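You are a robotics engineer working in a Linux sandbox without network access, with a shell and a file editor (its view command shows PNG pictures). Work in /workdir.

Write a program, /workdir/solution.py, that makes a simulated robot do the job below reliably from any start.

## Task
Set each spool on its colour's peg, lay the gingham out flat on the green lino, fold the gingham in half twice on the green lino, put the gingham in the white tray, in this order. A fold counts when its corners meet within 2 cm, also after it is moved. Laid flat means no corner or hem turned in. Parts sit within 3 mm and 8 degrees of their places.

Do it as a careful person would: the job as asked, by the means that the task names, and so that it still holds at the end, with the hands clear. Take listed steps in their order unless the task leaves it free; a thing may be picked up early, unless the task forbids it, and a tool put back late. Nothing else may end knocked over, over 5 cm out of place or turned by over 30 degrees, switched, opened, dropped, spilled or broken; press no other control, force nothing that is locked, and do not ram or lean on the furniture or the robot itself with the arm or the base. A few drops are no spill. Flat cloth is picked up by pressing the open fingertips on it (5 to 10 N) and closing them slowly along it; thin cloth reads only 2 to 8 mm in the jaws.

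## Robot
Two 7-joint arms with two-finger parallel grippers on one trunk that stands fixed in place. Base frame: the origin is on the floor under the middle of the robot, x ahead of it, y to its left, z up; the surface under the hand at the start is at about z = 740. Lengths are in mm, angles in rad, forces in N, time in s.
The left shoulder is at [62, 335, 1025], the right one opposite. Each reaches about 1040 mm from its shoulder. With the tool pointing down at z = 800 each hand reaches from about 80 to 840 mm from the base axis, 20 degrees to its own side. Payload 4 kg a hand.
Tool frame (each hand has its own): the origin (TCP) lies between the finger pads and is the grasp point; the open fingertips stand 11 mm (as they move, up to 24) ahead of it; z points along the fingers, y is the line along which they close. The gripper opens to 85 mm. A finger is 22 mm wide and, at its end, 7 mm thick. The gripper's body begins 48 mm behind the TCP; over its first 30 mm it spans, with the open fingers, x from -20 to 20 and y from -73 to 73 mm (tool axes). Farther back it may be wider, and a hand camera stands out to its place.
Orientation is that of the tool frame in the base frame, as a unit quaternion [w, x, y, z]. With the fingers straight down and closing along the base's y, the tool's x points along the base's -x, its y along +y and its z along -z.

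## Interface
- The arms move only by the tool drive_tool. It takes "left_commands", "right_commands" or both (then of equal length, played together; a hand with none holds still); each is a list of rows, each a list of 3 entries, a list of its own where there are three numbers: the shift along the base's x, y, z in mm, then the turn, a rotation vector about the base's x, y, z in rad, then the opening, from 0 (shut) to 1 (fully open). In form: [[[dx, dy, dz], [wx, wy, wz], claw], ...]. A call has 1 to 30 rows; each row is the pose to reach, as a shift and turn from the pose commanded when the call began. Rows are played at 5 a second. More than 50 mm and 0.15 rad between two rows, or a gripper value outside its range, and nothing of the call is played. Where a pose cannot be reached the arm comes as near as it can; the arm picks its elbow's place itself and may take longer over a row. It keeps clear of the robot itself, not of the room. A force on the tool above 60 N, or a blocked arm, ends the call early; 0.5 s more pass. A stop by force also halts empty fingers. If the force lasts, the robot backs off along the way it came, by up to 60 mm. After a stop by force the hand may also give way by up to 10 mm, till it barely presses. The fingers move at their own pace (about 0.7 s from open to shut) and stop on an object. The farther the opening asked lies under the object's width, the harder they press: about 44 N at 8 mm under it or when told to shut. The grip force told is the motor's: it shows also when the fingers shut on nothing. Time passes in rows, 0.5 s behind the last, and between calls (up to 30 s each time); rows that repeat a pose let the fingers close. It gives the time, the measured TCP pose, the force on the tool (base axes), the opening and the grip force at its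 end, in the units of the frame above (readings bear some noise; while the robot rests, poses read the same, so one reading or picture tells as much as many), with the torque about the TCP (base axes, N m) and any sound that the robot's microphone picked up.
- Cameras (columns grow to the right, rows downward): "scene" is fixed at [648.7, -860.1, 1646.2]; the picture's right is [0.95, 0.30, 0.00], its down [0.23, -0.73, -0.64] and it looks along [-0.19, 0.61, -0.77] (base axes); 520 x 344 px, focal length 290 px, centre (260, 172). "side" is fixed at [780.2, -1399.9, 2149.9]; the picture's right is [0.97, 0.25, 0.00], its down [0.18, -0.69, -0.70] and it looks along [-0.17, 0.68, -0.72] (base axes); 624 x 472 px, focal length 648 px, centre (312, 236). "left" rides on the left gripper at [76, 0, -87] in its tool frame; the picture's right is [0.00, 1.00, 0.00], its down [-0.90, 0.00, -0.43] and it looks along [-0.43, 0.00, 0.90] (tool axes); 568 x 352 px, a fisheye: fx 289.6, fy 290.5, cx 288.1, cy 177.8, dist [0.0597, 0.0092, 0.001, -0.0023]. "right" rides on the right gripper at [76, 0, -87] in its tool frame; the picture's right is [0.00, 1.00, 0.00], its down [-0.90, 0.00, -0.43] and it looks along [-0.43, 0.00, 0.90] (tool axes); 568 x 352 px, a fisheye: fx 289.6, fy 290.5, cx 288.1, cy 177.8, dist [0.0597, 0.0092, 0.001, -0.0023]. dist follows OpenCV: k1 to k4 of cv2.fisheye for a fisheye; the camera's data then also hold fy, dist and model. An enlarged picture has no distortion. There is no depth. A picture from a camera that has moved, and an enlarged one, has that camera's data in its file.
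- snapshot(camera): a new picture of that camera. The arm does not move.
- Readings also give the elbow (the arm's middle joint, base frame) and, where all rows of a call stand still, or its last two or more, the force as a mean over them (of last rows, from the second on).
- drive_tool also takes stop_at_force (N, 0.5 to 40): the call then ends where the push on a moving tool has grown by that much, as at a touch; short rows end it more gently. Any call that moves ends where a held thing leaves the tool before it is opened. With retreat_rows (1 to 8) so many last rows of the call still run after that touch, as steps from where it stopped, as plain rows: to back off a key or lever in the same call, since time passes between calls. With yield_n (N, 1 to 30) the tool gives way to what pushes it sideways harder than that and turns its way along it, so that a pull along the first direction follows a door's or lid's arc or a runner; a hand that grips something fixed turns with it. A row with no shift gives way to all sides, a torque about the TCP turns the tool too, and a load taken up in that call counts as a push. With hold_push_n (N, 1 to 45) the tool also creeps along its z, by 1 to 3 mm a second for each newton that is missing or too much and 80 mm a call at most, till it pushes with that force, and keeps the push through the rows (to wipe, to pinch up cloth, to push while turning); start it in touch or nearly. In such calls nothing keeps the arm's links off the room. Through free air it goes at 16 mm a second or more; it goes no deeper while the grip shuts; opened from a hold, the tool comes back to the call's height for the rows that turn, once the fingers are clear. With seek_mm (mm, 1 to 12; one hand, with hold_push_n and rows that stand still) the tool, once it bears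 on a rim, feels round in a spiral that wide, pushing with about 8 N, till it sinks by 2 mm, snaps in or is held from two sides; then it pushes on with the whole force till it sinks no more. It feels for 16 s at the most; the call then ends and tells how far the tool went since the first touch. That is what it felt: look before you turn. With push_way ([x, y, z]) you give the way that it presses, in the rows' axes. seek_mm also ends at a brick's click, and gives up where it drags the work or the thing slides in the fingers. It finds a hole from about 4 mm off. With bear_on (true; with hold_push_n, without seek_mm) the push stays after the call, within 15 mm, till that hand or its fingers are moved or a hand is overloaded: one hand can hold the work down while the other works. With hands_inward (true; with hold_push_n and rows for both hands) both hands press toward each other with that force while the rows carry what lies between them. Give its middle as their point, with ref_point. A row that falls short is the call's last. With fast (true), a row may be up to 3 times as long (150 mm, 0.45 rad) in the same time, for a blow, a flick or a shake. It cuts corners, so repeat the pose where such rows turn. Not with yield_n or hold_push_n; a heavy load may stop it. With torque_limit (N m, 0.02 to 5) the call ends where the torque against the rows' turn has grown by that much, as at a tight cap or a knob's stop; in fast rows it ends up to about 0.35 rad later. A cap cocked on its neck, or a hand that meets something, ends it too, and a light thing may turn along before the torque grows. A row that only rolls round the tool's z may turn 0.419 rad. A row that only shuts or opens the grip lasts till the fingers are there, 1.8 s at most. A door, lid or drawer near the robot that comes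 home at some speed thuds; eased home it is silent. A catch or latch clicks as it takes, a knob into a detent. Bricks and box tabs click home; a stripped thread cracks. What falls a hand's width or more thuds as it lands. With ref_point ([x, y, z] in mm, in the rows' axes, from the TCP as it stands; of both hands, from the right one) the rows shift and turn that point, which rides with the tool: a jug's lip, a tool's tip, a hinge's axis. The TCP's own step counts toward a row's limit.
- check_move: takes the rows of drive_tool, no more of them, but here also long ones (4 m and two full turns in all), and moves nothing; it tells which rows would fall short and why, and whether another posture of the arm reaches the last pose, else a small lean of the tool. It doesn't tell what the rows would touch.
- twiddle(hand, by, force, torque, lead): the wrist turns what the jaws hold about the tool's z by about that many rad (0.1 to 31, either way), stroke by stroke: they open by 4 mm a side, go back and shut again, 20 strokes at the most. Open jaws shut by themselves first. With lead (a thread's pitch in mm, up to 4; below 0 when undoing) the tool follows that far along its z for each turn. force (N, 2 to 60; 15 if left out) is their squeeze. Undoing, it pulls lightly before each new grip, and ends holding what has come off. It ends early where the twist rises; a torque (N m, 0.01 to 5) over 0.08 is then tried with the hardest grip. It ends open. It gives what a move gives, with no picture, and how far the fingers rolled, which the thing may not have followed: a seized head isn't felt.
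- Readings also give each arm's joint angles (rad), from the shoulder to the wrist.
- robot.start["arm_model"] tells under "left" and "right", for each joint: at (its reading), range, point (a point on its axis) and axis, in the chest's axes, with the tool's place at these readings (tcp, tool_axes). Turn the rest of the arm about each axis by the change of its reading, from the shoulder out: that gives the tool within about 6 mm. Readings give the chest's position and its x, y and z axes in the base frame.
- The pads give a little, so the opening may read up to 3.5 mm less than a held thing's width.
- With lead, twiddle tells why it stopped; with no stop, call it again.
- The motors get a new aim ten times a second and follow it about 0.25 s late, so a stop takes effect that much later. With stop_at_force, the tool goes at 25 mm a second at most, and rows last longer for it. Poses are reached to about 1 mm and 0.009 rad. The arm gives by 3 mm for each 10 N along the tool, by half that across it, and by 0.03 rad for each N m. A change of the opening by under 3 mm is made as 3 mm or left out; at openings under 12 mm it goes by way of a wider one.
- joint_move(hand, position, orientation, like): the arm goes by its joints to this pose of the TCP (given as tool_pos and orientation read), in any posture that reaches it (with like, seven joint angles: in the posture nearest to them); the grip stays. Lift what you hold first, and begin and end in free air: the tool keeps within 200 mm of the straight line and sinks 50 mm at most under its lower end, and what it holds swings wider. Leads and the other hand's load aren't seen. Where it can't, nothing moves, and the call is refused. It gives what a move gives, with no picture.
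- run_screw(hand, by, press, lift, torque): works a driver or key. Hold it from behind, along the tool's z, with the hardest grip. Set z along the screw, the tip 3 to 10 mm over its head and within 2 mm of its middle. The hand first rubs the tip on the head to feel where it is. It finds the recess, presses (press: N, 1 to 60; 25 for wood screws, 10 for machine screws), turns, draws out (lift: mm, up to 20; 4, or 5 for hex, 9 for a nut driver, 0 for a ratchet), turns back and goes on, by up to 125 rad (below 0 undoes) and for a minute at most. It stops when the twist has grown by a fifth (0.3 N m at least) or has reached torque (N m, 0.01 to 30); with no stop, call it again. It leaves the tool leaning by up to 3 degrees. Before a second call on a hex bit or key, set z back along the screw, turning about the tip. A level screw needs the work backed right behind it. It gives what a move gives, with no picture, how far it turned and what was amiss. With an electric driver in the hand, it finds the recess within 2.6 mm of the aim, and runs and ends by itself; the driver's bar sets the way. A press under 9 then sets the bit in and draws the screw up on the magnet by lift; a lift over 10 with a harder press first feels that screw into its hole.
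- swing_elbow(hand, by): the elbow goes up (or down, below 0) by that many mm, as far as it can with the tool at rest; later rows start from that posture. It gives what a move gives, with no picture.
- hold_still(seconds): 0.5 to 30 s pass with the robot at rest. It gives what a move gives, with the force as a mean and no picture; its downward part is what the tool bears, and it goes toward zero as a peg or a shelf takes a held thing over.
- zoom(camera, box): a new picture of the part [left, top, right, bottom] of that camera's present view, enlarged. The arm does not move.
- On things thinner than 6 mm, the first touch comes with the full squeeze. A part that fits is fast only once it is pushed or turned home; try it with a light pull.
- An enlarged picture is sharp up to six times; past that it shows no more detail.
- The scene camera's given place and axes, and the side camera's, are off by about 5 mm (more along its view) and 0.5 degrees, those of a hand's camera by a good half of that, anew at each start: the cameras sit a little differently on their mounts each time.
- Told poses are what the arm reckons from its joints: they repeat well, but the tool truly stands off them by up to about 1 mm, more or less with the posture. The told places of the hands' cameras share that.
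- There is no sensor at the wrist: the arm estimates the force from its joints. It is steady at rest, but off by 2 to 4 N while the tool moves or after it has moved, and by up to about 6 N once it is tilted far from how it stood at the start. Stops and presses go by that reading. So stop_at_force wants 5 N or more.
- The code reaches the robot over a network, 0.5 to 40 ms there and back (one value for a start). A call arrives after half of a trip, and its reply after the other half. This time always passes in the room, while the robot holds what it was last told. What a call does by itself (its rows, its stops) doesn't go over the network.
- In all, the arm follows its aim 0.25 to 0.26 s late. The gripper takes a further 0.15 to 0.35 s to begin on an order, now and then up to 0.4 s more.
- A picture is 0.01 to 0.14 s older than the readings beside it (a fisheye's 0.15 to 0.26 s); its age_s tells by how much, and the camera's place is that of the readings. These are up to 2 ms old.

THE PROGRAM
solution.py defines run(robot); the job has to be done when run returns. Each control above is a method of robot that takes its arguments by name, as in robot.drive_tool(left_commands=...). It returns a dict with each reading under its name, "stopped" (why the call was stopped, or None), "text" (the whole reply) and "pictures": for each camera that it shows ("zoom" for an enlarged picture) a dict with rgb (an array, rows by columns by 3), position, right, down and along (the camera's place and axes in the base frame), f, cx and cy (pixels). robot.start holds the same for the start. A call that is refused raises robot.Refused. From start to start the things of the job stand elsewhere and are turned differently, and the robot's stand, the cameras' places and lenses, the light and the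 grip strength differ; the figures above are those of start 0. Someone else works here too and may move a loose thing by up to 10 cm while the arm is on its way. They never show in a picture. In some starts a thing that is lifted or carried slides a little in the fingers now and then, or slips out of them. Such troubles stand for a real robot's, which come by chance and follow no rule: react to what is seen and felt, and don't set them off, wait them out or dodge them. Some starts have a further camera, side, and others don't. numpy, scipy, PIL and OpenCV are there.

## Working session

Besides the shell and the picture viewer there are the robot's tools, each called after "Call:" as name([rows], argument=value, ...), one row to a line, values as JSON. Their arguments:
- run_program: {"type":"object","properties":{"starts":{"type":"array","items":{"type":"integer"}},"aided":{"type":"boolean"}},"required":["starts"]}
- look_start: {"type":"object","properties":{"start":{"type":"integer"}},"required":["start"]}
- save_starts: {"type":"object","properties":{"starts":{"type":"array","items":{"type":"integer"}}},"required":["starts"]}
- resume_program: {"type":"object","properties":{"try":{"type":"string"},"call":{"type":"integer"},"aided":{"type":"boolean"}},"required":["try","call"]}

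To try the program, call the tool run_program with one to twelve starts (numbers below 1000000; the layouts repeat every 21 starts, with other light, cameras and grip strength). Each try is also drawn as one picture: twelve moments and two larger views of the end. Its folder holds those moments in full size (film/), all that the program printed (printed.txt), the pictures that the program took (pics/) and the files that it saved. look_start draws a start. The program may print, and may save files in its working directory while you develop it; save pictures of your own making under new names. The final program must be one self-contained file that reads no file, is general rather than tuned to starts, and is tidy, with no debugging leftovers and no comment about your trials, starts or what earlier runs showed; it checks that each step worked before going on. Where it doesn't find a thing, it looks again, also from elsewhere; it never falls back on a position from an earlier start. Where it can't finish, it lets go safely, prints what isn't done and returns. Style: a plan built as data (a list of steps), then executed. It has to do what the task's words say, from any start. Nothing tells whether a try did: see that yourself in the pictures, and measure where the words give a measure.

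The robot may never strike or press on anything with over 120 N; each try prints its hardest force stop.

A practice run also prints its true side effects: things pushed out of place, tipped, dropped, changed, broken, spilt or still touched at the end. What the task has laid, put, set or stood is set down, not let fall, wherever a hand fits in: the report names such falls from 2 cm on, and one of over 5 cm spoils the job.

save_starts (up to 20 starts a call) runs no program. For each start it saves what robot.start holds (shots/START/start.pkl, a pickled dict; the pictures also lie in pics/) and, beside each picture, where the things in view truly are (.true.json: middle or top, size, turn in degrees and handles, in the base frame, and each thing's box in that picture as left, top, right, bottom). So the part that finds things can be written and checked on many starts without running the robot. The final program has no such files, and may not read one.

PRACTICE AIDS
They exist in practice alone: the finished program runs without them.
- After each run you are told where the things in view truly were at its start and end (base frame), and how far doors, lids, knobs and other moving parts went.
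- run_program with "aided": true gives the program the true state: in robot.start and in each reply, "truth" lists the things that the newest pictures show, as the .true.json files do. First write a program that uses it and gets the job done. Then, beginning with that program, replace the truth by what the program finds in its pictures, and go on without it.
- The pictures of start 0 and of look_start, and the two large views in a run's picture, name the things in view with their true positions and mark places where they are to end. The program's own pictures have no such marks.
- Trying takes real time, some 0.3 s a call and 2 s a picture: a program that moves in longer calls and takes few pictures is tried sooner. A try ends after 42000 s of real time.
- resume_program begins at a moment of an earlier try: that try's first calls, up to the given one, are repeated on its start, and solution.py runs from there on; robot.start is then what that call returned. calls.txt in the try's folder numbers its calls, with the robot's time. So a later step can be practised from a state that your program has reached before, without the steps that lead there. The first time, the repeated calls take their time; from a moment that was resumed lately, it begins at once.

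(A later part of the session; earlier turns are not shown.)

```bash
cd /workdir && cat dev/cloth.py
```

```text
# ---------------------------------------------------------------- the cloth

PINCH_WIDTH, PINCH_PUSH = 40.0, 6.0
GOOD_CORNER = 0.15
MOST_LAYS = 40


def yaw_along(hand, way):
    """The yaw at which the fingers close along this way, so that it points to the other hand at a yaw of pi."""
    return np.pi + wrap(heading(way) + side_of(hand) * np.pi / 2)


def over_table(xy, yaw, width=PINCH_WIDTH):
    return Pose(at(xy, TABLE + tip_ahead(width) + 7), yaw, width=width)


def hem_pose(hand, hem, abreast=False):
    """The pose just over the cloth in which the fingers close along the hem; abreast, with the camera over the cloth."""
    if abreast:
        return over_table(hem.xy + FROM_HEM * hem.inward + (V['s'] - 45) * hem.along, heading(-hem.inward) % (2 * np.pi), V['w'])
    return over_table(hem.xy + FROM_HEM * hem.inward, yaw_along(hand, hem.along))


def arms_apart(poses):
    """How far each hand is from the other arm, seen from above."""
    return min(np.linalg.norm(np.linspace(SHOULDER[hand], poses[hand].p, 40)[:, :2] - poses[other(hand)].p[:2], axis=1).min()
               for hand in HANDS)


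class Cloth:
    """Lays the gingham out flat."""

    def __init__(self, bench, spools, tray):
        self.bench, self.arms, self.spools, self.tray = bench, bench.arms, spools, tray
        self.place = self.strip = self.near_end = self.far_end = self.wood = self.levels = self.view = self.sheet = None
        self.last_way = 1

    def choose_place(self):
        """Looks the table over and finds the widest strip of free lino."""
        self.bench.survey()
        view, lino = self.bench.table, self.bench.lino
        cloth = view.gingham()
        bare = view.grown(view.grown(view.lino | view.grown(cloth, 12), 12), -12)
        ys, x = view.xy[:, 0, 1], 510.0
        blocked = ys[np.any(~bare & (abs(view.xy[..., 0] - x) < SIDE / 2), 1)]
        room = abs(ys[:, None] - blocked).min(1) - SIDE / 2
        y = ys[np.argmax(np.minimum(room, 50) - 0.1 * abs(ys))]
        self.place, self.strip = np.array([x, y]), (blocked[blocked < y].max(), blocked[blocked > y].min())
        ahead = ~bare & (abs(view.xy[..., 1] - y) < SIDE / 2 - 20) & (view.xy[..., 0] > x + SIDE / 2)
        self.near_end, self.far_end = view.xy[lino, 0].min(), np.min(view.xy[ahead, 0] - 30, initial=780)
        if self.wood is None:
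            self.wood = view.grown(view.grown(~view.lino & ~view.grown(cloth, 20), -3), 4)
        board = view.box(self.spools.board, self.spools.way, 170, 95)
        self.levels = {TABLE + 35: view.distance(view.grown(view.grown(self.wood & ~board, -6), 4)),
                       STAND_TOP + SPOOL_LENGTH + 2: view.distance(view.box(self.spools.stand, self.spools.way, 152, 32))}
        print(stamp(), "place", self.place, self.strip, self.near_end, self.far_end)  # dev

    def make_room(self):
        """Slides the tray a little way off if the cloth would hardly fit beside it."""
        self.choose_place()
        self.tray.find()
        lacking = SIDE + 85 - (self.strip[1] - self.strip[0])
        if lacking > 15 and not self.tray.slid:
            self.tray.slide(min(lacking, TRAY_PLAY))
            self.tray.find()
            self.wood = None
            self.choose_place()
        print(stamp(), "tray", self.tray.middle, np.degrees(heading(self.tray.way)), TRUTH.get("white tray"))  # dev

    def read(self, pictures, middle, half=330):
        self.view = view = Map(pictures, TABLE + 2, middle, half)
        outlines = view.outlines(view.gingham(self.bench.table.at(self.wood, view.xy) > 0.5))
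        if not outlines or area(outlines[0]) < 50 ** 2:
            raise Trouble("the gingham is not in sight")
        corners = find_corners(view, outlines[0])
        show(view, outlines[0], corners)  # dev
        return outlines[0], corners

    def inspect(self, middle):
        """The outline and corners of the cloth that lies about there, seen with both hands."""
        return self.read(self.bench.look_with_both([middle + [0, 115 * side_of(h)] for h in HANDS], 470), middle)

    def find(self):
        """The outline and corners of the cloth, wherever on the table it lies."""
        with contextlib.suppress(Trouble):
            outline, corners = self.inspect(self.place)
            if abs(outline - self.place).max() < 300:
                return outline, corners
        self.choose_place()
        return self.read(self.bench.overview, (540, -85), np.array([400, 640]))

    def can_pinch(self, hand, pose):
        return in_reach(hand, pose, 20) and abs(pose.yaw - mid_yaw(hand, pose.p)) < 2.6 \
            and clearance(self.bench.table, self.levels, pose) > 0

    def bear(self, paths, push):
        """Takes the hands through these poses while they press down."""
        self.arms.move(paths, step=8, hold_push_n=push, push_way=[0, 0, -1])

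    def press(self, hands, push):
        self.bear({hand: [self.arms.pose(hand).shifted(-4 * UP)] * 4 for hand in hands}, push)

    def pinch(self, poses):
        """Presses the open fingertips on the cloth, shuts them and lifts a little."""
        arms = self.arms
        self.bench.travel_both(poses)
        self.press(poses, PINCH_PUSH)
        self.bear({hand: [arms.pose(hand).but(width=0)] for hand in poses}, PINCH_PUSH)
        arms.move({hand: [arms.pose(hand).shifted(25 * UP)] for hand in poses})
        state("pinched")  # dev
        self.check_hold(poses)

    def check_hold(self, hands):
        if any(self.arms.opening(hand) < 0.7 for hand in hands):
            raise Trouble("the cloth is not in the fingers")

    def take_hems(self, hems):
        """Looks at each hand's place on a hem from close by and pinches it."""
        abreast = len(hems) > 1
        self.bench.travel_both({hand: eye_pose(hand, hem.xy, 240, hem_pose(hand, hem, True).yaw if abreast else None)
                                for hand, hem in hems.items()})
        poses = {}
        for hand, hem in hems.items():
            found = [h for c in self.read([self.bench.picture(hand)], hem.xy, 130)[1] for h in c.hems
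                     if norm(h.xy - hem.xy) < 25 and h.along @ hem.along > 0.7]
            view = self.view
            if not found and view.at(view.warmth, hem.xy + FROM_HEM * hem.inward) < 0.11:
                raise Trouble("a corner is no longer where it was seen")
            poses[hand] = hem_pose(hand, min(found or [hem], key=lambda h: norm(h.xy - hem.xy)), abreast)
        self.pinch(poses)

    def release(self, hands):
        self.arms.grip({hand: PINCH_WIDTH for hand in hands})
        self.bench.move({hand: [self.arms.pose(hand).shifted(55 * UP)] for hand in hands}, step=20)
        state("released")  # dev

    def let_go(self):
        """Lays down on the lino whatever the hands still hold, opens them and lifts them clear."""
        arms = self.arms
        holders = [hand for hand in HANDS if arms.asked[hand] == 0 and arms.opening(hand) > 0.7]
        for hand in HANDS:
            if hand not in holders[:1]:
                arms.grip({hand: 50})
                self.bench.lift_clear(hand)
        for hand in holders[:1]:
            with contextlib.suppress(Trouble):
                self.trail(hand)
            arms.grip({hand: 50})
        self.bench.go_home()

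    def lane(self, hand):
        return self.place + [-200, -130 * side_of(hand)], self.place + [165, 25 + 180 * side_of(hand)]

    def trail(self, hand):
        """Lifts the held cloth till it hangs free and lays it out behind the hand."""
        self.bench.park(other(hand))
        first, last = self.lane(hand)
        now, yaw = self.arms.pose(hand), yaw_along(hand, first - last)
        lift = [now.but(p=at(now.p, TABLE + 200)), Pose(at((now.p[:2] + self.place) / 2, TABLE + 450), now.yaw, width=0),
                Pose(at(first, TABLE + 470), yaw, width=0)]
        self.bench.go(hand, *[reachable(hand, pose) for pose in lift], step=35)
        self.arms.rest(1.0)
        lay = [Pose(at(first + t * (last - first), TABLE + z), yaw, width=0) for t, z in ((0.35, 300), (0.7, 130), (1, 60))]
        self.bench.go(hand, *[reachable(hand, pose) for pose in lay], step=28)
        state("trailed")  # dev
        self.check_hold([hand])

    def shake_out(self, outline):
        """Takes the heap by its top and draws it out, so that a corner trails behind."""
        view, middle = self.view, centroid(outline)
        inside = view.xy[view.grown(view.filled(outline), -15)][::23]
        options = ((hand, reachable(hand, over_table(xy, mid_yaw(hand, xy), 50)))
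                   for xy in sorted(inside, key=lambda xy: norm(xy - middle))
                   for hand in sorted(HANDS, key=lambda h: norm(xy - SHOULDER[h][:2])))
        hand, pose = next((option for option in options if self.can_pinch(*option)), (None, None))
        if not hand:
            raise Trouble("the gingham is out of reach")
        self.bench.park(other(hand))
        self.bench.travel(hand, pose.shifted((20 if area(outline) < 0.35 * SIDE ** 2 else 6) * UP))
        self.arms.grip({hand: 0})
        state("heap")  # dev
        if self.arms.opening(hand) < 1:
            self.arms.grip({hand: pose.width})
            self.pinch({hand: pose})
        return hand

    def abreast(self, middle, z, gap, yaws=None, turn=np.pi / 2):
        """Poses of the shut hands that far apart on a level line."""
        poses = {hand: Pose(at(middle + side_of(hand) * gap / 2 * toward(turn), TABLE + z),
                            yaws[hand] if yaws else np.pi, width=0) for hand in HANDS}
        return {hand: reachable(hand, within_reach(hand, pose)) for hand, pose in poses.items()}

    def move_abreast(self, stages, **options):
        self.bench.move({hand: [stage[hand] for stage in stages] for hand in HANDS}, **options)

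    def gap(self):
        return norm(self.arms.pose("left").p - self.arms.pose("right").p)

    def hang(self, goal, height, yaws=None):
        """Lifts the cloth by both hands and brings them side by side over the goal."""
        now = {hand: self.arms.pose(hand) for hand in HANDS}
        line, middle = now["left"].p - now["right"].p, (now["left"].p + now["right"].p)[:2] / 2
        turn = wrap(np.pi / 2 - heading(line))
        self.move_abreast([self.abreast(middle + t * (goal - middle), z * height, norm(line[:2]) - 4,
                                        {h: now[h].yaw + t * ((yaws[h] if yaws else np.pi) - now[h].yaw) for h in HANDS},
                                        heading(line) + t * turn)
                           for t, z in ((0, 0.33), (0.2, 0.66), (0.5, 0.95), (0.75, 1), (1, 1))], step=35)

    def draw_taut(self, middle, height, most, yaws=None):
        """Draws the hands apart till the cloth between them is taut; tells how far apart they are then."""
        for _ in range(4):
            goal = self.abreast(middle, height, max(self.gap(), most), yaws)
            free = self.arms.move({hand: [goal[hand]] for hand in HANDS}, stop_at_force=7)
            pull = (self.arms.force("right") - self.arms.force("left"))[1] / 2
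            print("  stretch", round(self.gap()), round(pull, 1))  # dev
            if free or pull > 2.5:
                break
        state("taut")  # dev
        self.check_hold(HANDS)
        return self.gap() - (0 if free else 7)

    def spread(self):
        """Hangs the cloth between the hands and lays it down behind them; tells how far apart they are."""
        end = self.place[0] + SIDE / 2 - 18
        start = np.array([end - 467, self.place[1]])
        self.hang(start, 385)
        gap = self.draw_taut(start, 385, 440)
        aside = max(gap - SIDE, 0) / 2
        self.move_abreast([self.abreast(start + [x, y], z, gap) for x, y, z in
                           ((0, 0, 368), (100, 0, 316), (422, aside, 64), (467, aside, 59))], step=25)
        state("laid")  # dev
        return gap

    def lay_by_sides(self, hems):
        """Hangs the cloth by two opposite hems, lays it down behind the hands and strokes the held pleat flat."""
        arms, way = self.arms, -np.sign(hems["left"].along[0])
        yaws = {"left": np.pi / 2, "right": 3 * np.pi / 2}
        end = self.place + [way * (SIDE / 2 - 62), 0]
        start = np.array([np.clip(end[0] - way * 440, 215, self.far_end), end[1]])
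        self.take_hems(hems)
        self.hang(start, 355, yaws)
        gap = self.draw_taut(start, 355, SIDE + 10, yaws)

        def stage(xy, tips, tilt=0.0):
            poses = self.abreast(xy, tips + tip_ahead(0), gap, yaws)
            return {hand: pose.but(lean=[way * tilt, 0]).shifted(tip_ahead(0) * np.array([-way * np.sin(tilt), 0, np.cos(tilt) - 1]))
                    if tilt else pose for hand, pose in poses.items()}

        landing = [stage(end - [way * back, 0], tips, tilt) for back, tips, tilt in V['path']]
        self.move_abreast([stage(start, 314), stage(start + [way * 105, 0], 276), stage(end - [way * (V['path'][0][0] + 40), 0], 50),
                           landing[0]], step=25)
        self.move_abreast(landing[1:], step=10)
        state("lowered")  # dev
        self.press(HANDS, PINCH_PUSH)
        self.bear({hand: [arms.pose(hand).but(width=V['w'] + 4)] for hand in HANDS}, PINCH_PUSH)
        self.bear({hand: [arms.pose(hand).shifted([way * 25, 0, 0])] for hand in HANDS}, 4)
        self.bench.move({hand: [arms.pose(hand).shifted(55 * UP)] for hand in HANDS}, step=20)
        self.last_way = way
        state("smoothed")  # dev

    def next_corner(self, holder, aim, adjacent):
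        """Takes, with the free hand, the best corner of the cloth that trails behind the holder."""
        free, held = other(holder), self.arms.pose(holder)
        yaw = yaw_along(free, held.p[:2] - aim)
        options = []
        for corner in self.read([self.bench.look(free, aim, 430, yaw + np.pi / 2, WIDE)], aim, 300)[1]:
            distance = norm(corner.xy - held.p[:2])
            for hem in corner.hems:
                pose = hem_pose(free, hem)
                if self.can_pinch(free, pose) and arms_apart({free: pose, holder: held}) > 165:
                    merit = min(corner.quality, 0.45) + (235 < distance < 345) * (0.5 if adjacent else 0.2 * (corner.quality > 0.15))
                    options.append((merit + distance / 4000 + 0.02 * hem.along @ unit(held.p[:2] - hem.xy), corner, hem))
        if not options:
            raise Trouble("no second corner is free")
        _, corner, hem = max(options, key=lambda option: option[0])
        print("  next", corner.xy, round(corner.quality, 2), round(norm(corner.xy - held.p[:2])))  # dev
        self.take_hems({free: hem})

    def open_out(self, holder, by_corner):
        """Opens the held cloth out, taking corner after corner with the free hand till two of them share a hem."""
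        spread = False
        for _ in range(5):
            if not spread:
                self.trail(holder)
            aim = self.place + [-40, 0] if spread else np.mean(self.lane(holder), 0) + [-50, -45 * side_of(holder)]
            self.next_corner(holder, aim, spread)
            spread, by_corner = by_corner, True
            if spread and self.spread() < 350:
                break
            self.release([holder])
            holder = other(holder)
        self.release([hand for hand in HANDS if self.arms.asked[hand] == 0])

    def best_pair(self, outline, corners):
        """Places on two opposite hems, near the ends of the hem between them, that the hands can take together; or None."""
        pairs, open_share = [], area(outline) / SIDE ** 2
        for left, right in itertools.permutations(corners, 2):
            line, front = left.xy - right.xy, (left.hem_toward(right.xy), right.hem_toward(left.xy))
            hems = {hand: corner.hems[corner.hems[0] is hem] for hand, corner, hem in zip(HANDS, (left, right), front)}
            shared = min(-front[0].along @ unit(line), front[1].along @ unit(line), front[0].inward @ front[1].inward) > 0.85
            square = min(-side_of(hand) * hem.inward @ unit(line) for hand, hem in hems.items()) > 0.7
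            quality = min(left.quality, right.quality)
            if shared and square and 270 < norm(line) < SIDE + 25 and unit(line)[1] > 0.6 and (quality > 0.2 or open_share > 0.65) \
                    and all(self.can_pinch(hand, hem_pose(hand, hem, True)) for hand, hem in hems.items()):
                pairs.append((quality + min(norm(line), SIDE) / 200 + 0.3 * self.last_way * front[0].inward[0], hems))
        return max(pairs, key=lambda pair: pair[0])[1] if pairs else None

    def lay_flat(self):
        """Lays the cloth down by a hem again and again; where that gains nothing, opens it out anew from a corner."""
        self.last_way, widest, idle = 1, 0, 0
        for attempt in range(MOST_LAYS):
            self.bench.untwist()
            outline, corners = self.find()
            self.sheet = Sheet(outline)
            print("  sheet", self.sheet.sides, round(self.sheet.flaw, 1), round(self.sheet.area / SIDE ** 2, 3))  # dev
            if self.sheet.is_flat():
                if not ENOUGH(): widest = 0  # dev
                else:  # dev
                 return
            idle = 0 if self.sheet.area > 1.015 * widest else idle + 1
            widest = max(widest, self.sheet.area)
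            vary()  # dev
            pair = self.best_pair(outline, corners) if idle < (2 if widest < 0.9 * SIDE ** 2 else 5) else None
            singles = [(hand, hem) for c in corners if c.quality > GOOD_CORNER for hem in c.hems
                       for hand in sorted(HANDS, key=lambda h: -side_of(h) * (c.xy - self.place)[1])
                       if self.can_pinch(hand, hem_pose(hand, hem))]
            try:
                if pair:
                    self.lay_by_sides(pair)
                    continue
                self.last_way, widest = 1, 0
                if singles:
                    hand, hem = singles[attempt % len(singles) if idle else 0]
                    self.bench.park(other(hand))
                    self.take_hems({hand: hem})
                    self.open_out(hand, True)
                else:
                    self.open_out(self.shake_out(outline), False)
            except Trouble as trouble:
                print(f"gingham: {trouble}; looking again")
                self.let_go()
        raise Trouble("the gingham does not lie flat")
```

```bash
cd /workdir && cat dev/motion.py dev/bench.py
```

```text
import collections
import contextlib
import itertools

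import cv2
import numpy as np
from scipy.spatial.transform import Rotation

HANDS = ("left", "right")
SHOULDER = {"left": np.array([62.0, 335.0, 1025.0]), "right": np.array([62.0, -335.0, 1025.0])}
UPPER_ARM, FOREARM, HAND_LENGTH = 421.0, 314.0, 310.0
FULL_OPENING = 85.0
DOWN = np.diag([-1.0, 1.0, -1.0])
CAMERA_AT = np.array([76.0, 0.0, -87.0])
UP = np.array([0.0, 0.0, 1.0])


def norm(v):
    return float(np.linalg.norm(v))


def unit(v):
    v = np.asarray(v, float)
    return v / max(norm(v), 1e-9)


def at(xy, z):
    return np.array([xy[0], xy[1], z], float)


def heading(v):
    return float(np.arctan2(v[1], v[0]))


def toward(angle):
    return np.array([np.cos(angle), np.sin(angle)])


def across(v):
    return np.array([-v[1], v[0]], float)


def wrap(angle, period=2 * np.pi):
    return (angle + period / 2) % period - period / 2


def rotation(vector):
    return Rotation.from_rotvec(vector).as_matrix()


def other(hand):
    return HANDS[hand == "left"]


def side_of(hand):
    return np.sign(SHOULDER[hand][1])


def tip_ahead(width):
    """How far the fingertips stand ahead of the TCP at this opening."""
    return float(np.sqrt(57.15 ** 2 - (width / 2 - 4.9) ** 2) - 32.8)


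class Pose:
    """A hand's place, its yaw (not wrapped), the way and angle its tips lean, and its opening."""

    def __init__(self, p, yaw, lean=(0.0, 0.0), width=FULL_OPENING):
        self.p, self.yaw = np.array(p, float), float(yaw)
        self.lean, self.width = np.array(lean, float), float(width)

    @property
    def axes(self):
        return rotation([self.lean[1], -self.lean[0], 0]) @ rotation([0, 0, self.yaw]) @ DOWN

    def but(self, **changes):
        return Pose(**{**vars(self), **changes})

    def shifted(self, shift):
        return self.but(p=self.p + shift)

    def blend(self, goal, t):
        return Pose(**{k: v + t * (vars(goal)[k] - v) for k, v in vars(self).items()})


def split_axes(axes):
    """The yaw and lean of a tool frame."""
    z = axes[:, 2]
    lean = unit(z[:2]) * np.arccos(np.clip(-z[2], -1, 1))
    upright = rotation([lean[1], -lean[0], 0]).T @ axes
    return heading(-upright[:, 0]), lean


def mid_yaw(hand, p):
    """The yaw at which the wrist's last joint stands in the middle of its range."""
    return heading(np.asarray(p)[:2] - SHOULDER[hand][:2]) + np.pi


def easy_yaw(hand, p, yaw, period=np.pi):
    """Of the yaws that are alike, the one that leaves the wrist most room."""
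    middle = mid_yaw(hand, p)
    return middle + wrap(yaw - middle, period)


def in_reach(hand, pose, margin=30.0):
    z = pose.axes[:, 2]
    arm = pose.p - HAND_LENGTH * z - SHOULDER[hand]
    d = norm(arm)
    if not 265 < d < UPPER_ARM + FOREARM - margin:
        return False
    along = (d * d + UPPER_ARM ** 2 - FOREARM ** 2) / (2 * d)
    elbow = along * arm / d + np.sqrt(UPPER_ARM ** 2 - along ** 2) * unit(UP - arm * arm[2] / d ** 2)
    return unit(arm - elbow) @ z > np.cos(1.9)


def reachable(hand, pose):
    """The pose, with the tips leaning away from the shoulder as far as the arm needs."""
    outward = unit(pose.p[:2] - SHOULDER[hand][:2])
    for angle in np.arange(0, 1.3, 0.03):
        trial = pose.but(lean=pose.lean + angle * outward)
        if in_reach(hand, trial):
            return trial
    return pose


class Arms:
    """Moves the hands through absolute poses."""

    def __init__(self, robot):
        self.robot, self.last = robot, robot.start
        self.asked = {h: 0.0 if self.last[h + "_finger_force"] > 5 else self.opening(h) for h in HANDS}

    def opening(self, hand):
        return min(float(self.last[hand + "_gripper_width"]), FULL_OPENING)

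    def force(self, hand):
        return np.array(self.last[hand + "_force"], float)

    def pose(self, hand):
        w, x, y, z = self.last[hand + "_orientation"]
        yaw, lean = split_axes(Rotation.from_quat([x, y, z, w]).as_matrix())
        p = self.last[hand + "_tool_pos"]
        roll = self.last[hand + "_joint angles"][6] * (1 if hand == "left" else -1)
        guess = mid_yaw(hand, p) - roll
        return Pose(p, guess + wrap(yaw - guess), lean, self.asked[hand])

    def move(self, paths, step=45.0, turn=0.14, **options):
        """Takes each hand through its list of poses; the lists are equally long and played together."""
        now = {h: self.pose(h) for h in paths}
        rows = {h: [] for h in paths}
        for goals in zip(*paths.values()):
            legs = [(now[h], goal) for h, goal in zip(paths, goals)]
            count = max(self.rows_needed(a, b, step, turn) for a, b in legs)
            for h, (a, b) in zip(paths, legs):
                rows[h] += [a.blend(b, (i + 1) / count) for i in range(count)]
                now[h] = b
        for first in range(0, len(next(iter(rows.values()))), 30):
            part = {h: rows[h][first:first + 30] for h in paths}
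            self.last = self.robot.drive_tool(**{h + "_commands": self.encode(h, part[h]) for h in paths}, **options)
            self.asked.update({h: part[h][-1].width for h in paths})
            if self.last["stopped"]:
                return False
            if "hold_push_n" not in options and any(norm(self.pose(h).p - part[h][-1].p) > 8 for h in paths):
                return False
        return True

    @staticmethod
    def rows_needed(a, b, step, turn):
        tilt, roll = norm(b.lean - a.lean), abs(b.yaw - a.yaw)
        upright = max(norm(a.lean), norm(b.lean)) < 0.5
        angle = np.hypot(tilt, roll) * 1.05 if upright else tilt + roll
        return int(max(1, np.ceil(norm(b.p - a.p) / step), np.ceil(angle / turn)))

    def encode(self, hand, poses):
        base = self.pose(hand)
        return [[(q.p - base.p).tolist(), Rotation.from_matrix(q.axes @ base.axes.T).as_rotvec().tolist(),
                 float(np.clip(q.width / FULL_OPENING, 0, 1))] for q in poses]

    def go(self, hand, *poses, **options):
        return self.move({hand: poses}, **options)

    def grip(self, widths):
        self.move({h: [self.pose(h).but(width=w)] for h, w in widths.items()})

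    def rest(self, seconds=0.5):
        self.last = self.robot.hold_still(seconds=seconds)


# ---------------------------------------------------------------- the hands at the table

LOOK_LEAN = 0.245
CLEAR_Z = TABLE + 125
HOME_POSTURE = [-0.3, 0.25, -0.25, 1.55, 0.05, 1.38, 0.0]


class Trouble(Exception):
    """A move or a grip did not go as it should."""


def hand_shape(pose):
    """Balls (x, y, z, radius) that fill the hand."""
    half, tip = pose.width / 2, tip_ahead(pose.width)
    finger = [(x, half + 4.5, tip - back, 4.5) for x in (-7, 0, 7) for back in (4.5, 12)]
    finger += [(x, half + 8, tip - back, 8) for x in (-4, 4) for back in (22, 34)]
    finger += [(0, half + 16, -28, 16), (0, 25 + half / 2, -55, 22)]
    body = [(0, 0, -70, 25), (0, 0, -105, 45), (0, 0, -150, 48), (0, 0, -200, 48), (0, 0, -260, 50),
            (76, 0, -98, 28), (50, 0, -125, 28), (-45, 0, -135, 26)]
    balls = np.concatenate([finger, np.array(finger) * [1, -1, 1, 1], body])
    return np.column_stack([pose.p + balls[:, :3] @ pose.axes.T, balls[:, 3]])


def clearance(view, levels, pose):
    """The hand's least distance from the things in levels, which maps a height to the distance from those that high."""
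    balls, least = hand_shape(pose), 1e3
    for height, distance in levels.items():
        over = np.maximum(balls[:, 2] - height, 0)
        low = over < balls[:, 3]
        if low.any():
            least = min(least, (view.at(distance, balls[low, :2]) - np.sqrt(balls[low, 3] ** 2 - over[low] ** 2)).min())
    return least


def eye_pose(hand, xy, height, yaw=None, width=FULL_OPENING):
    """The pose in which the hand's camera looks down on this place from that height over the table."""
    yaw = mid_yaw(hand, xy) if yaw is None else easy_yaw(hand, xy, yaw)
    pose = Pose((0, 0, 0), yaw, -LOOK_LEAN * toward(yaw), width)
    pose = pose.but(p=at(xy, TABLE + height) - pose.axes @ CAMERA_AT)
    wrist = pose.p - HAND_LENGTH * pose.axes[:, 2] - SHOULDER[hand]
    return pose.shifted(unit(wrist) * (np.clip(norm(wrist), 285, 690) - norm(wrist)))


def parked(hand):
    place = np.array([400.0, side_of(hand) * 480, TABLE + 330])
    return Pose(place, mid_yaw(hand, place))


class Bench:
    """The robot's hands and cameras, and what they have seen of the table."""

    def __init__(self, robot):
        self.robot, self.arms = robot, Arms(robot)
        self.offsets = {hand: np.zeros(3) for hand in HANDS}
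        self.overview, self.table = [], None

    def move(self, paths, **options):
        if not self.arms.move(paths, **options):
            raise Trouble(self.arms.last["stopped"] or "a pose is out of reach")

    def go(self, hand, *poses, **options):
        self.move({hand: poses}, **options)

    def travel(self, hand, goal, height=CLEAR_Z):
        """Goes to the goal by a way that stays over what is on the table."""
        now = self.arms.pose(hand)
        rise, fall = (pose.but(p=at(pose.p, max(pose.p[2], height))) for pose in (now, goal))
        steps = [rise] if now.p[2] < height - 5 else []
        steps += [within_reach(hand, rise.blend(fall, t)) for t in (0.25, 0.5, 0.75)] + [fall]
        if goal.p[2] < height:
            steps += [fall.blend(goal, t) for t in (0.4, 0.7, 0.88, 1)]
        self.go(hand, *steps)

    def travel_both(self, goals):
        """Takes the hands to their goals together, over what is on the table."""
        paths = {}
        for hand, goal in goals.items():
            rise, fall = (pose.but(p=at(pose.p, max(pose.p[2], CLEAR_Z))) for pose in (self.arms.pose(hand), goal))
            paths[hand] = [within_reach(hand, rise.blend(fall, t)) for t in (0, 0.25, 0.5, 0.75)]
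            paths[hand] += [fall, fall.blend(goal, 0.5), fall.blend(goal, 0.85), goal]
        self.move(paths)

    def picture(self, hand, box=ABOVE_FINGERS):
        self.arms.rest()
        return Picture(self.robot.zoom(camera=hand, box=list(box))["pictures"]["zoom"], self.offsets[hand])

    def look(self, hand, xy, height, yaw=None, box=ABOVE_FINGERS):
        self.travel(hand, eye_pose(hand, xy, height, yaw))
        return self.picture(hand, box)

    def park(self, hand):
        """Takes the hand out of the other one's way."""
        if norm(self.arms.pose(hand).p - parked(hand).p) > 20:
            self.travel(hand, parked(hand))

    def lift_clear(self, hand):
        """Raises the hand well over everything on the table, its fingers pointing down."""
        now = self.arms.pose(hand)
        if now.p[2] < TABLE + 240:
            first = now.but(p=now.p + 45 * UP, lean=now.lean * min(1, 0.8 / max(norm(now.lean), 0.1)))
            self.arms.go(hand, first, reachable(hand, within_reach(hand, now.but(p=at(now.p, TABLE + 260), lean=(0, 0)))))

    def swing_to(self, hand, pose):
        """Goes by the joints to this pose high over the table, the elbow up and a little outward."""
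        self.lift_clear(hand)
        x, y, z, w = Rotation.from_matrix(pose.axes).as_quat()
        try:
            self.arms.last = self.robot.joint_move(hand=hand, position=pose.p.tolist(), orientation=[w, x, y, z],
                                                   like=HOME_POSTURE)
        except self.robot.Refused:
            self.arms.go(hand, pose)

    def go_home(self):
        for hand in HANDS:
            self.lift_clear(hand)
        for hand in sorted(HANDS, key=lambda h: self.arms.pose(h).p[0]):
            self.swing_to(hand, parked(hand))

    def untwist(self):
        """Goes home if an arm has worked itself into a twisted posture."""
        for hand in HANDS:
            _, shoulder, upper_arm, _, forearm, wrist, _ = self.arms.last[hand + "_joint angles"]
            if max(abs(upper_arm), abs(forearm)) > 1.2 or wrist < 0 or shoulder < -0.45:
                print(stamp(), "untwist", hand, self.arms.last[hand + "_joint angles"])  # dev
                return self.go_home()

    def look_with_both(self, places, height):
        """A wide picture from each hand, the cameras on the inner side."""
        self.travel_both({hand: eye_pose(hand, xy, height, np.pi / 2 + np.pi * (hand == "right"))
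                          for hand, xy in zip(HANDS, places)})
        return [self.picture(hand, WIDE) for hand in HANDS]

    def survey(self):
        """Looks the whole table over and finds the lino."""
        self.map_table(self.look_with_both(((530, 330), (530, -230)), 500) +
                       self.look_with_both(((530, 50), (530, -510)), 500))

    def get_ready(self):
        self.go_home()
        self.survey()
        self.calibrate()

    def calibrate(self):
        """Measures where the hands' cameras sit, against bare lino."""
        for hand in HANDS:
            self.park(other(hand))
            reach = np.linalg.norm(self.table.xy - SHOULDER[hand][:2], axis=-1)
            aim = self.free_place(self.table, (480, 0), (reach < 570) & (self.table.xy[..., 0] > 380)) + [60, 0]
            self.travel(hand, Pose(at(aim, TABLE + 130), easy_yaw(hand, aim, np.pi, 2 * np.pi)))
            self.offsets[hand] = camera_offset(self.picture(hand, FINGERTIPS))
        for hand, picture in zip(itertools.cycle(HANDS), self.overview):
            picture.eye = picture.eye + self.offsets[hand] @ picture.axes
        self.map_table(self.overview)
        self.park("right")

    def map_table(self, pictures):
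        self.overview, self.table = pictures, Map(pictures, TABLE, (540, -85), np.array([400, 640]), 2.0)
        view = self.table
        patches = [patch for patch in view.outlines(view.grown(view.grown(view.lino, -8), 8)) if area(patch) > 60 ** 2]
        if not patches or area(patches[0]) < 300 ** 2:
            raise Trouble("the green lino is not in sight")
        self.lino = view.filled(cv2.boxPoints(cv2.minAreaRect(np.vstack(patches).astype(np.float32))))

    def on_lino(self, xy, margin=0.0):
        return self.table.at(self.table.grown(self.lino, margin), xy) > 0.5

    def free_place(self, view, near, allowed, ignored=False):
        """A place on the lino with plenty of room round it, drawn toward near."""
        bare = view.grown(view.grown(view.lino | ignored, 3), -3) & self.on_lino(view.xy)
        merit = np.minimum(view.distance(~bare), 130) - 0.15 * np.linalg.norm(view.xy - near, axis=-1)
        return view.xy[np.unravel_index(np.where(allowed, merit, -1e4).argmax(), merit.shape)]


def within_reach(hand, pose):
    """The pose, raised if that takes the wrist far enough from the shoulder."""
    wrist = pose.p - HAND_LENGTH * pose.axes[:, 2] - SHOULDER[hand]
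    return pose.shifted(UP * max(np.sqrt(max(275 ** 2 - wrist[:2] @ wrist[:2], 0)) - wrist[2], 0) * (norm(wrist) < 275))


def off_shoulder(hand, pose):
    """The pose, leaning about its TCP toward the shoulder as far as it takes to keep the wrist from there."""
    inward = unit(SHOULDER[hand][:2] - pose.p[:2])
    for angle in np.arange(0, 0.6, 0.03):
        trial = pose.but(lean=pose.lean + angle * inward)
        if norm(trial.p - HAND_LENGTH * trial.axes[:, 2] - SHOULDER[hand]) > 275:
            return trial
    return pose
```

```bash
cd /workdir && cat dev/fold.py dev/plan.py dev/tray.py dev/log.py dev/clog.py dev/x.py dev/full.py dev/tail.py dev/mk.sh
```

```text
# ---------------------------------------------------------------- folding

FOLD_WIDTH, NARROW_PINCH, FOLD_LEAN = 44.0, 31.0, 0.3
FOLD_DRAG, FOLD_STROKE = 285.0, 20.0
TOW_TILT = 0.15
HELD_AHEAD, TRAILER, STEER = 12.0, 152.0, np.pi / 4


def leaning(hand, pose, way):
    """The pose, leaning that way about its fingertips as far as the arm needs."""
    for angle in np.arange(0, 0.7, 0.02):
        trial = pose.but(lean=angle * way).shifted(np.sin(angle) * at(-tip_ahead(pose.width) * way, 11))
        if in_reach(hand, trial, 20):
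            return trial
    return pose


def on_edge(xy, yaw, inward):
    """The pose that leans inward, with the outer corners of the fingertips just over the cloth's edge at this place."""
    along, tip_face = at(np.sin(FOLD_LEAN) * inward, -np.cos(FOLD_LEAN)), at(np.cos(FOLD_LEAN) * inward, np.sin(FOLD_LEAN))
    corner = at(xy + 5 * inward, TABLE + 10)
    return Pose(corner - tip_ahead(NARROW_PINCH) * along + 11 * tip_face, yaw, FOLD_LEAN * inward, NARROW_PINCH)


def held_point(pose):
    return pose.p + HELD_AHEAD * pose.axes[:, 2]


def tow_path(hitch, facing, goal, beyond):
    """The places and headings of a towed cloth's front that bring it, straight, that far beyond the goal."""
    path = []
    for _ in range(80):
        axle = hitch - TRAILER * toward(facing)
        error = wrap(heading(goal - axle) - facing)
        left = beyond - (hitch - goal) @ toward(facing) if abs(error) < 0.5 else 1e3
        if left < 1:
            break
        step, steer = min(20.0, left), np.clip(5 * error, -STEER, STEER)
        hitch, facing = hitch + step * toward(facing + steer), facing + step * np.sin(steer) / TRAILER
        path.append((hitch, facing, left - step))
    return path


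class Folder:
    """Folds the flat cloth by lifting its middle line and laying it down to one side, and tows it into the tray."""

    def __init__(self, cloth, tray):
        self.cloth, self.tray, self.bench, self.arms = cloth, tray, cloth.bench, cloth.arms
        self.spine_way = self.depth = self.breadth = None

    def middle_line(self, turn):
        """Each hand's end of the cloth's middle line that runs most nearly that way from right to left, and its heading."""
        ends = dict(zip(HANDS, self.cloth.sheet.edge_middles(toward(turn))[::2]))
        return ends, turn + wrap(heading(ends["left"] - ends["right"]) - turn)

    def lay_over(self, yaws, lean, line, turn, end, way):
        """Lifts the cloth till both halves hang, turns the line of the hands and lays the cloth down going that way."""
        arms, move, sheet = self.arms, self.cloth.move_abreast, self.cloth.sheet
        left, right = (held_point(arms.pose(hand)) for hand in HANDS)
        middle, gap, start = (left + right)[:2] / 2, norm(left - right) + 2, end - FOLD_DRAG * way
        self.depth, self.breadth = sheet.extent(across(toward(line))).mean() / 2, sheet.extent(toward(line)).mean()
        self.spine_way, hangs = way, self.depth - 6

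        def stage(xy, height, angle):
            poses = {}
            for hand in HANDS:
                outward = side_of(hand) * toward(angle)
                place = at(xy + gap / 2 * outward, TABLE + height)
                pose = reachable(hand, Pose(place + HELD_AHEAD * UP, angle + yaws[hand], -lean * outward, 0))
                poses[hand] = off_shoulder(hand, pose.shifted(place - held_point(pose)))
            return poses

        top = hangs + 42
        move([stage(middle, height, line) for height in (110, top)], step=30)
        move([stage(middle + t * (start - middle), top, line + t * (turn - line)) for t in np.linspace(0, 1, 7)[1:]], step=35)
        arms.rest(1.0)
        state("hang")  # dev
        self.cloth.check_hold(HANDS)
        move([stage(end - back * way, height, turn) for back, height in
              ((FOLD_DRAG, hangs + 6), (FOLD_DRAG - 105, hangs - 27), (FOLD_STROKE + 25, 38), (FOLD_STROKE - 5, 19))], step=25)
        state(f"laid {miss()}")  # dev
        arms.grip({hand: 34 for hand in HANDS})
        self.cloth.press(HANDS, 3)
        self.cloth.bear({hand: [arms.pose(hand).shifted(at(FOLD_STROKE * way, 0))] for hand in HANDS}, 3)
        arms.move({hand: [arms.pose(hand).shifted(at(8 * way, rise)) for rise in (25, 60)] for hand in HANDS}, step=20)
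        self.check_fold(self.cloth.inspect(end - self.depth / 2 * way)[0])

    def check_fold(self, outline):
        """Layers that do not lie on each other make the outline larger than half the cloth."""
        self.cloth.sheet = sheet = Sheet(outline)
        deeper, broader = sheet.extent(self.spine_way) - self.depth, sheet.extent(across(self.spine_way)) - self.breadth
        state(f"FOLD deeper {deeper} broader {broader} flaw {sheet.flaw:.1f} miss {miss()}")  # dev
        if abs(deeper).max() > 16 or abs(broader).max() > 26:
            raise Trouble("the corners do not meet")

    def fold_once(self):
        """Lifts the cloth by the middles of its near and far hems and lays it down sideways."""
        low, high = self.cloth.strip
        side = 1 if low + high < 0 else -1
        end = max((low if side > 0 else -high) + 25, -240) + FOLD_DRAG
        slant = side * max(end - 50, 0) / 420
        turn, yaws = (1 - side) * np.pi / 2, {hand: (1 + side) * np.pi / 2 for hand in HANDS}
        ends, line = self.middle_line(turn)
        self.cloth.pinch({hand: leaning(hand, over_table(ends[hand] - FROM_HEM * side_of(hand) * toward(line), line + yaws[hand],
                                                         FOLD_WIDTH), side_of(hand) * toward(line)) for hand in HANDS})
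        self.lay_over(yaws, 0, line, turn + slant, np.array([self.cloth.place[0] - 100 * abs(slant), side * end]),
                      toward(side * np.pi / 2 + slant))

    def second_lane(self):
        """Where the second fold is to lie, and facing which way, so that one bend leads from there into the tray."""
        tray, y = self.tray, min(self.cloth.strip[1] - 120, 165)
        aside = across(tray.way)

        def spine(way):
            return tray.middle[0] + way * TRAILER - (way * TRAILER + (y - TRAILER - tray.middle[1]) * aside[1]) / aside[0]

        if spine(1) > 490:
            return np.array([np.clip(spine(1), 220 + FOLD_DRAG, 620), y]), toward(0)
        return np.array([min(max(spine(-1), self.cloth.near_end + 130), self.cloth.far_end - FOLD_DRAG), y]), toward(np.pi)

    def fold_twice(self):
        """Lifts the strip by the middles of its long edges, with a pinch so narrow that it takes both layers."""
        yaws = {"left": np.pi, "right": 0.0}
        ends, line = self.middle_line(np.pi / 2)
        self.cloth.pinch({hand: on_edge(ends[hand], line + yaws[hand], -side_of(hand) * toward(line)) for hand in HANDS})
        peek(self.bench)  # dev
        self.lay_over(yaws, FOLD_LEAN, line, np.pi / 2, *self.second_lane())

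    def find_square(self, near):
        """The outline of the folded cloth that lies about there, on the lino or in the tray."""
        tray = self.tray
        view = Map([self.bench.look("right", near, 400, box=WIDE)], TABLE + 6, near, 230)
        in_tray, at_tray = (view.box(tray.middle, tray.way, half, half) for half in (TRAY_INSIDE, TRAY_HALF + 22))
        white = np.percentile(view.saturation[in_tray & view.seen], 25) if (in_tray & view.seen).any() else 0
        cloth = view.gingham((self.bench.table.at(self.cloth.wood, view.xy) > 0.5) & ~in_tray)
        cloth &= ~at_tray | (view.saturation > white + 0.11)
        outlines = view.outlines(view.grown(view.grown(view.grown(view.grown(cloth, -2), 10), -20), 12))
        top(view)  # dev
        if not outlines or area(outlines[0]) < 100 ** 2:
            raise Trouble("the folded gingham is not where it was")
        return view.outlines(view.filled(hull(view.xy[cloth & view.grown(view.filled(outlines[0]), 5)])))[0]

    def tow(self):
        """Takes the folded cloth by the middle of its second fold and draws it over the rim into the tray."""
        hand, arms, tray = "right", self.arms, self.tray
        front, rear = self.cloth.sheet.edge_middles(self.spine_way)[::2]
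        facing, hitch = heading(front - rear), front - 4 * unit(front - rear)
        path = tow_path(hitch, facing, tray.middle, self.depth / 2 - 10)
        if not path:
            raise Trouble("the gingham lies askew on the tray")
        roll = min(np.pi / 2 * np.arange(-5, 6, 2), key=lambda r: max(abs(f + r - mid_yaw(hand, p)) for p, f, _ in path))
        pose = over_table(hitch + 22 * TOW_TILT * toward(facing), facing + roll).but(lean=-TOW_TILT * toward(facing))
        try:
            self.cloth.pinch({hand: pose.shifted(8 * UP)})
            peek(self.bench, [hand])  # dev
            self.bench.go(hand, *[Pose(at(p, TABLE + min(np.interp(left, [0, 25, 70], [34, 50, 74]), 54 + 3 * i)), f + roll, width=0)
                                  for i, (p, f, left) in enumerate(path)])
        except Trouble as trouble:
            print(f"towing the gingham: {trouble}; looking again")
        end = arms.pose(hand)
        self.spine_way = toward(end.yaw - roll)
        arms.grip({hand: 34})
        arms.go(hand, *[arms.pose(hand).shifted(at(8 * self.spine_way, rise)) for rise in (25, 70)], step=20)
        return end.p[:2] - self.depth / 2 * self.spine_way

    def put_away(self):
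        near = self.cloth.sheet.middle
        for _ in range(5):
            self.tray.find()
            outline = self.find_square(near)
            self.check_fold(outline)
            state(f"TRAY over {self.tray.overhang(outline):.0f}")  # dev
            if self.tray.overhang(outline) < 0:
                return
            near = self.tow()
        raise Trouble("the gingham is not inside the tray")


# ---------------------------------------------------------------- the plan

Step = collections.namedtuple("Step", "name act let_go steps_back")
MOST_SETBACKS = 8


def make_plan(bench):
    spools, tray = Spools(bench), Tray(bench)
    cloth = Cloth(bench, spools, tray)
    folder = Folder(cloth, tray)
    return [
        Step("look the table over", bench.get_ready, bench.go_home, 0),
        Step("set each spool on its peg", spools.set_all, spools.recover, 0),
        Step("make room on the lino", cloth.make_room, cloth.let_go, 0),
        Step("lay the gingham out flat", cloth.lay_flat, cloth.let_go, 0),
        Step("fold the gingham in half", folder.fold_once, cloth.let_go, 1),
        Step("fold it in half again", folder.fold_twice, cloth.let_go, 2),
        Step("put the gingham in the tray", folder.put_away, cloth.let_go, 3),
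        Step("see that the spools are still on their pegs", spools.set_all, spools.recover, 0),
        Step("take the hands clear", bench.go_home, bench.go_home, 0),
    ]


def run(robot):
    plan, done, setbacks = make_plan(Bench(robot)), 0, 0
    plan = dev_plan(robot, plan)  # dev
    while done < len(plan):
        step = plan[done]
        try:
            print(stamp(), "==", step.name)  # dev
            step.act()
            done += 1
        except Exception as trouble:
            print(_tb.format_exc()[-500:]) if not isinstance(trouble, Trouble) else 0  # dev
            print(f"could not {step.name}: {trouble}")
            with contextlib.suppress(Trouble, robot.Refused):
                step.let_go()
            done, setbacks = done - step.steps_back, setbacks + 1
            if setbacks > MOST_SETBACKS:
                print("not done:", "; ".join(left.name for left in plan[done:]))
                return
    print("the job is done")


# ---------------------------------------------------------------- the tray

TRAY_HALF, TRAY_INSIDE, TRAY_RIM, TRAY_PLAY = 130.0, 126.0, TABLE + 30, 42.0


def whiteness(view):
    return view.seen & (view.saturation < 0.25) & (view.rgb[..., 2] > 1.15 * view.ground[..., 2])


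def fit_tray(view, near):
    """The middle of the white square that lies about there and the way its sides run, most nearly along -y; or None."""
    white, side = blur(whiteness(view), 1.5), np.linspace(-100, 100, 9)
    best = np.array([near[0], near[1], -np.pi / 2])
    for span, swing, gap in ((104, np.pi / 4, 11), (10, 0.1, 3), (2, 0.02, 1.5)):
        trials = best + lattice(*[np.linspace(-limit, limit, 27) for limit in (span, span, swing)])
        cos, sin = np.cos(trials[:, 2:]), np.sin(trials[:, 2:])

        def share(half):
            u, v = np.vstack([lattice(side, [-half, half]), lattice([-half, half], side)]).T
            return view.at(white, trials[:, None, :2] + np.stack([cos * u - sin * v, sin * u + cos * v], -1)).mean(1)

        contrast = share(TRAY_HALF - gap) - share(TRAY_HALF + gap)
        if gap > 10 and contrast.max() < 0.45:
            return None
        best = trials[contrast.argmax()]
    return best[:2], toward(wrap(best[2] + np.pi / 2, np.pi / 2) - np.pi / 2)


class Tray:
    """Finds the white tray, and slides it a little if it is in the way."""

    def __init__(self, bench):
        self.bench, self.arms = bench, bench.arms
        self.middle, self.way, self.picture, self.slid = None, None, None, False

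    def find(self):
        """Looks at the tray from straight above."""
        bench = self.bench
        table = bench.table
        depth = table.distance(~whiteness(table)) * bench.lino
        brightest = table.xy[np.unravel_index(depth.argmax(), depth.shape)]
        bench.park("left")
        for place in [self.middle] * (self.middle is not None) + [brightest] + list(lattice((420, 620), (-450, -250, -50))):
            for _ in range(3):
                self.picture = bench.look("right", place, 430, box=WIDE)
                found = fit_tray(Map([self.picture], TRAY_RIM, place, 290), place)
                if not found:
                    break
                if norm(found[0] - place) < 45:
                    self.middle, self.way = found
                    return
                place = found[0]
        raise Trouble("the tray is not in sight")

    def slide(self, by):
        """Pushes the tray that far along its sides, with both open fingers on its wall."""
        hand, wall = "right", self.middle - (TRAY_HALF + 11) * self.way
        pose = Pose(at(wall, TABLE + 12 + tip_ahead(FULL_OPENING)), easy_yaw(hand, wall, heading(self.way)))
        self.bench.travel(hand, pose.shifted(at(-16 * self.way, 0)))
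        self.slid = True
        self.arms.go(hand, pose.shifted(at(by * self.way, 0)), stop_at_force=20)
        self.bench.go(hand, *[self.arms.pose(hand).shifted(at(-10 * self.way, rise)) for rise in (0, 60)])

    def overhang(self, outline):
        """How far the outline reaches beyond the inside of the tray."""
        return abs((outline - self.middle) @ np.array([self.way, across(self.way)]).T).max() - TRAY_INSIDE

import time, pickle
np.set_printoptions(precision=1,suppress=True,linewidth=170)
TRUTH={}; LIMIT=[1e9]
class Spy:
    def __init__(self,robot): self.r=robot; self.start=robot.start; self.Refused=robot.Refused; self.n=0; self.keep(robot.start)
    def keep(self,r):
        for t in r.get('truth') or []: TRUTH[t['name']]=t
        if 'clock' in r: TRUTH['clock']=r['clock']
        for h in HANDS:
            if h+'_elbow' in r and r[h+'_elbow'][2]<960: print(stamp(),'ELBOW',h,r[h+'_elbow'])
        return r
    def __getattr__(self,k):
        f=getattr(self.r,k)
        def g(**kw):
            if TRUTH.get('clock',0)>LIMIT[0]: raise SystemExit
            self.n+=1; TRUTH['call']=self.n; return self.keep(f(**kw))
        return g
def stamp(): return f"[{TRUTH.get('call',0)} t{TRUTH.get('clock',0):.0f}]"
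def note(S,spool,grasp,room):
    T=[(norm(np.array(t['centre'][:2])-spool.xy),n,t) for n,t in TRUTH.items() if 'spool' in n]
    tr=''
    if T: _,n,t=min(T); tr=f"{n[:5]} T{t['tilt']} z{t['centre'][2]} err{spool.xy-t['centre'][:2]}"
    print(stamp(),'spool',spool.xy,None if spool.axis is None else round(np.degrees(heading(spool.axis))),tr,grasp.use,'yaw',round(grasp.pose.yaw,2),'lean',grasp.lean,'w',grasp.width,'room',round(room,1))
_move=Arms.move
def _m(self,paths,**kw):
    ok=_move(self,paths,**kw)
    if not ok and not ('stop_at_force' in kw and self.last['stopped'] and 'as much as' in self.last['stopped']):
        print(stamp(),'  NOT OK',{h:(np.round(p[-1].p),round(p[-1].yaw,2),np.round(p[-1].lean,2),np.round(self.pose(h).p),round(self.pose(h).yaw,2),self.last[h+'_joint angles']) for h,p in paths.items()},str(self.last['stopped'])[:160],[l[:200] for l in self.last['text'].split('\n') if not l.startswith(('left_','right_','chest','clock')) and 'joints allow' not in l][:2])
    return ok
Arms.move=_m

def gtruth():
    g=TRUTH.get('gingham')
    return (np.round(g['own_corners']).astype(int).tolist(),g['lies_open']) if g else None
SHOWN=[0]; CUR={}
def show(view,outline,corners,tag=''):
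    im=np.ascontiguousarray(view.rgb[:,:,::-1].clip(0,255).astype(np.uint8)); px=lambda p:tuple(np.round((np.array(p[:2])-view.origin)/view.grain).astype(int).tolist())
    cv2.polylines(im,[np.round((outline-view.origin)/view.grain).astype(np.int32)],True,(255,0,0),1)
    g=gtruth()
    for t in g[0] if g else []: cv2.circle(im,px(t),6,(255,0,255),2)
    im=np.ascontiguousarray(im[::-1])
    for c in corners:
        if c.quality>0.04:
            x,y=px(c.xy-24*unit(c.hems[0].along+c.hems[1].along)); cv2.putText(im,'%d'%(100*c.quality),(x-12,len(im)-y+6),0,0.75,(0,255,255),2)
    SHOWN[0]+=1; big=len(im)>280
    cv2.imwrite(f"{'v' if big else 'c'}{TRUTH.get('call',0):03d}.jpg",im)
    print(stamp(),'see' if big else ' close',[(np.round(c.xy).astype(int).tolist(),round(float(c.quality),2))+((round(min(norm(c.xy-t[:2]) for t in g[0])),) if g else ()) for c in corners[:4 if big else 1] if c.quality>0.04],g[1] if g and big else '')
def state(tag):
    r=CUR['B'].arms.last; i=lambda v:np.round(v).astype(int).tolist()
    print(stamp(),tag,*[f"{h[0]}{i(r[h+'_tool_pos'])} w{r[h+'_gripper_width']}" for h in HANDS if CUR['B'].arms.asked[h]<30],*(gtruth() or ()))
FINE=[0]
def ENOUGH(): return FINE[0]>=0
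def begin(robot,limit):
    LIMIT[0]=limit; B=CUR['B']=Bench(Spy(robot)); return B
import os
def TC(): return np.array(TRUTH['gingham']['own_corners'],float)
KNOWN={'8':([-.2,1.4,-3.8],[.8,3.2,.1],[510.,-47]),'18':([1.5,-2.5,0],[-.8,1.4,1.7],[510.,-93])}
RUN=int(os.getcwd().split('/')[-1][:3])
def start(robot):
    B=begin(robot,2000); l,r,p=KNOWN[os.getcwd().split('start')[-1].split('_')[0]]; B.offsets={'left':np.array(l),'right':np.array(r)}
    C=Cloth(B); C.place=np.array(p); C.far_end=780; return B,C,B.arms
PICS=[]
def peek(B,hands=HANDS,box=(204,130,372,298)):
    for h in hands:
        PICS.append(cv2.resize(B.robot.zoom(camera=h,box=list(box))['pictures']['zoom']['rgb'][:,:,::-1],(330,330),interpolation=cv2.INTER_AREA))
def wide(B,xy,half=230,cam='side'):
    s=B.robot.start['pictures'].get(cam) or SIDECAM
    d=np.array(xy,float)-s['position']; u=np.array([d@s['right'],d@s['down']])/(d@s['along'])*s['f']+[s['cx'],s['cy']]; r=half*s['f']/(d@s['along'])
    PICS.append(cv2.resize(B.robot.zoom(camera=cam,box=[int(v) for v in (*(u-r),*(u+r))])['pictures']['zoom']['rgb'][:,:,::-1],(330,330),interpolation=cv2.INTER_AREA))
def top(view): PICS.append(cv2.resize(np.ascontiguousarray(view.rgb[::-1,:,::-1].clip(0,255).astype(np.uint8)),(330,330),interpolation=cv2.INTER_AREA))
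def dump(cols=5):
    P=PICS+[np.zeros_like(PICS[0])]*(-len(PICS)%cols)
    cv2.imwrite('peek.jpg',np.vstack([np.hstack(P[i:i+cols]) for i in range(0,len(P),cols)]))
def miss():
    T=TC(); D=np.linalg.norm(T[:,None]-T[None],axis=-1); return np.round(np.sort(D[np.triu_indices(4,1)])).astype(int).tolist()

SKIP=(); LIM=1000
def dev_plan(robot,plan):
    B=CUR['B']=plan[0].act.__self__; B.robot=B.arms.robot=Spy(robot); LIMIT[0]=LIM
    if 1 in SKIP: plan[1]=plan[1]._replace(act=plan[1].act.__self__.find_stand)
    return [s for i,s in enumerate(plan) if i==1 or i not in SKIP]
def miss():
    if 'gingham' not in TRUTH: return ''
    T=TC(); D=np.linalg.norm(T[:,None]-T[None],axis=-1); return np.round(np.sort(D[np.triu_indices(4,1)])).astype(int).tolist()
def top(view): cv2.imwrite(f"t{TRUTH.get('call',0):03d}.jpg",view.rgb[::-1,:,::-1].clip(0,255).astype(np.uint8))
def peek(B,hands=HANDS,box=(204,130,372,298)):
    cv2.imwrite(f"p{TRUTH.get('call',0):03d}.jpg",np.hstack([cv2.resize(B.robot.zoom(camera=h,box=list(box))['pictures']['zoom']['rgb'][:,:,::-1],(330,330),interpolation=cv2.INTER_AREA) for h in hands]))

import builtins as _b, traceback as _tb
_log=open('log.txt','w')
def print(*a,**k):
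    k.pop('flush',None); _b.print(*a,file=_log,flush=True,**k)
_run=run
def run(robot):
    try: _run(robot)
    except SystemExit: print('ABORT')
    except Exception: print(_tb.format_exc()); _b.print('EXC')
#!/bin/bash
cd /workdir; f=""; for n in "$@"; do f="$f dev/$n.py"; done
cat $f dev/tail.py > solution.py && python3 -m py_compile solution.py && date
```

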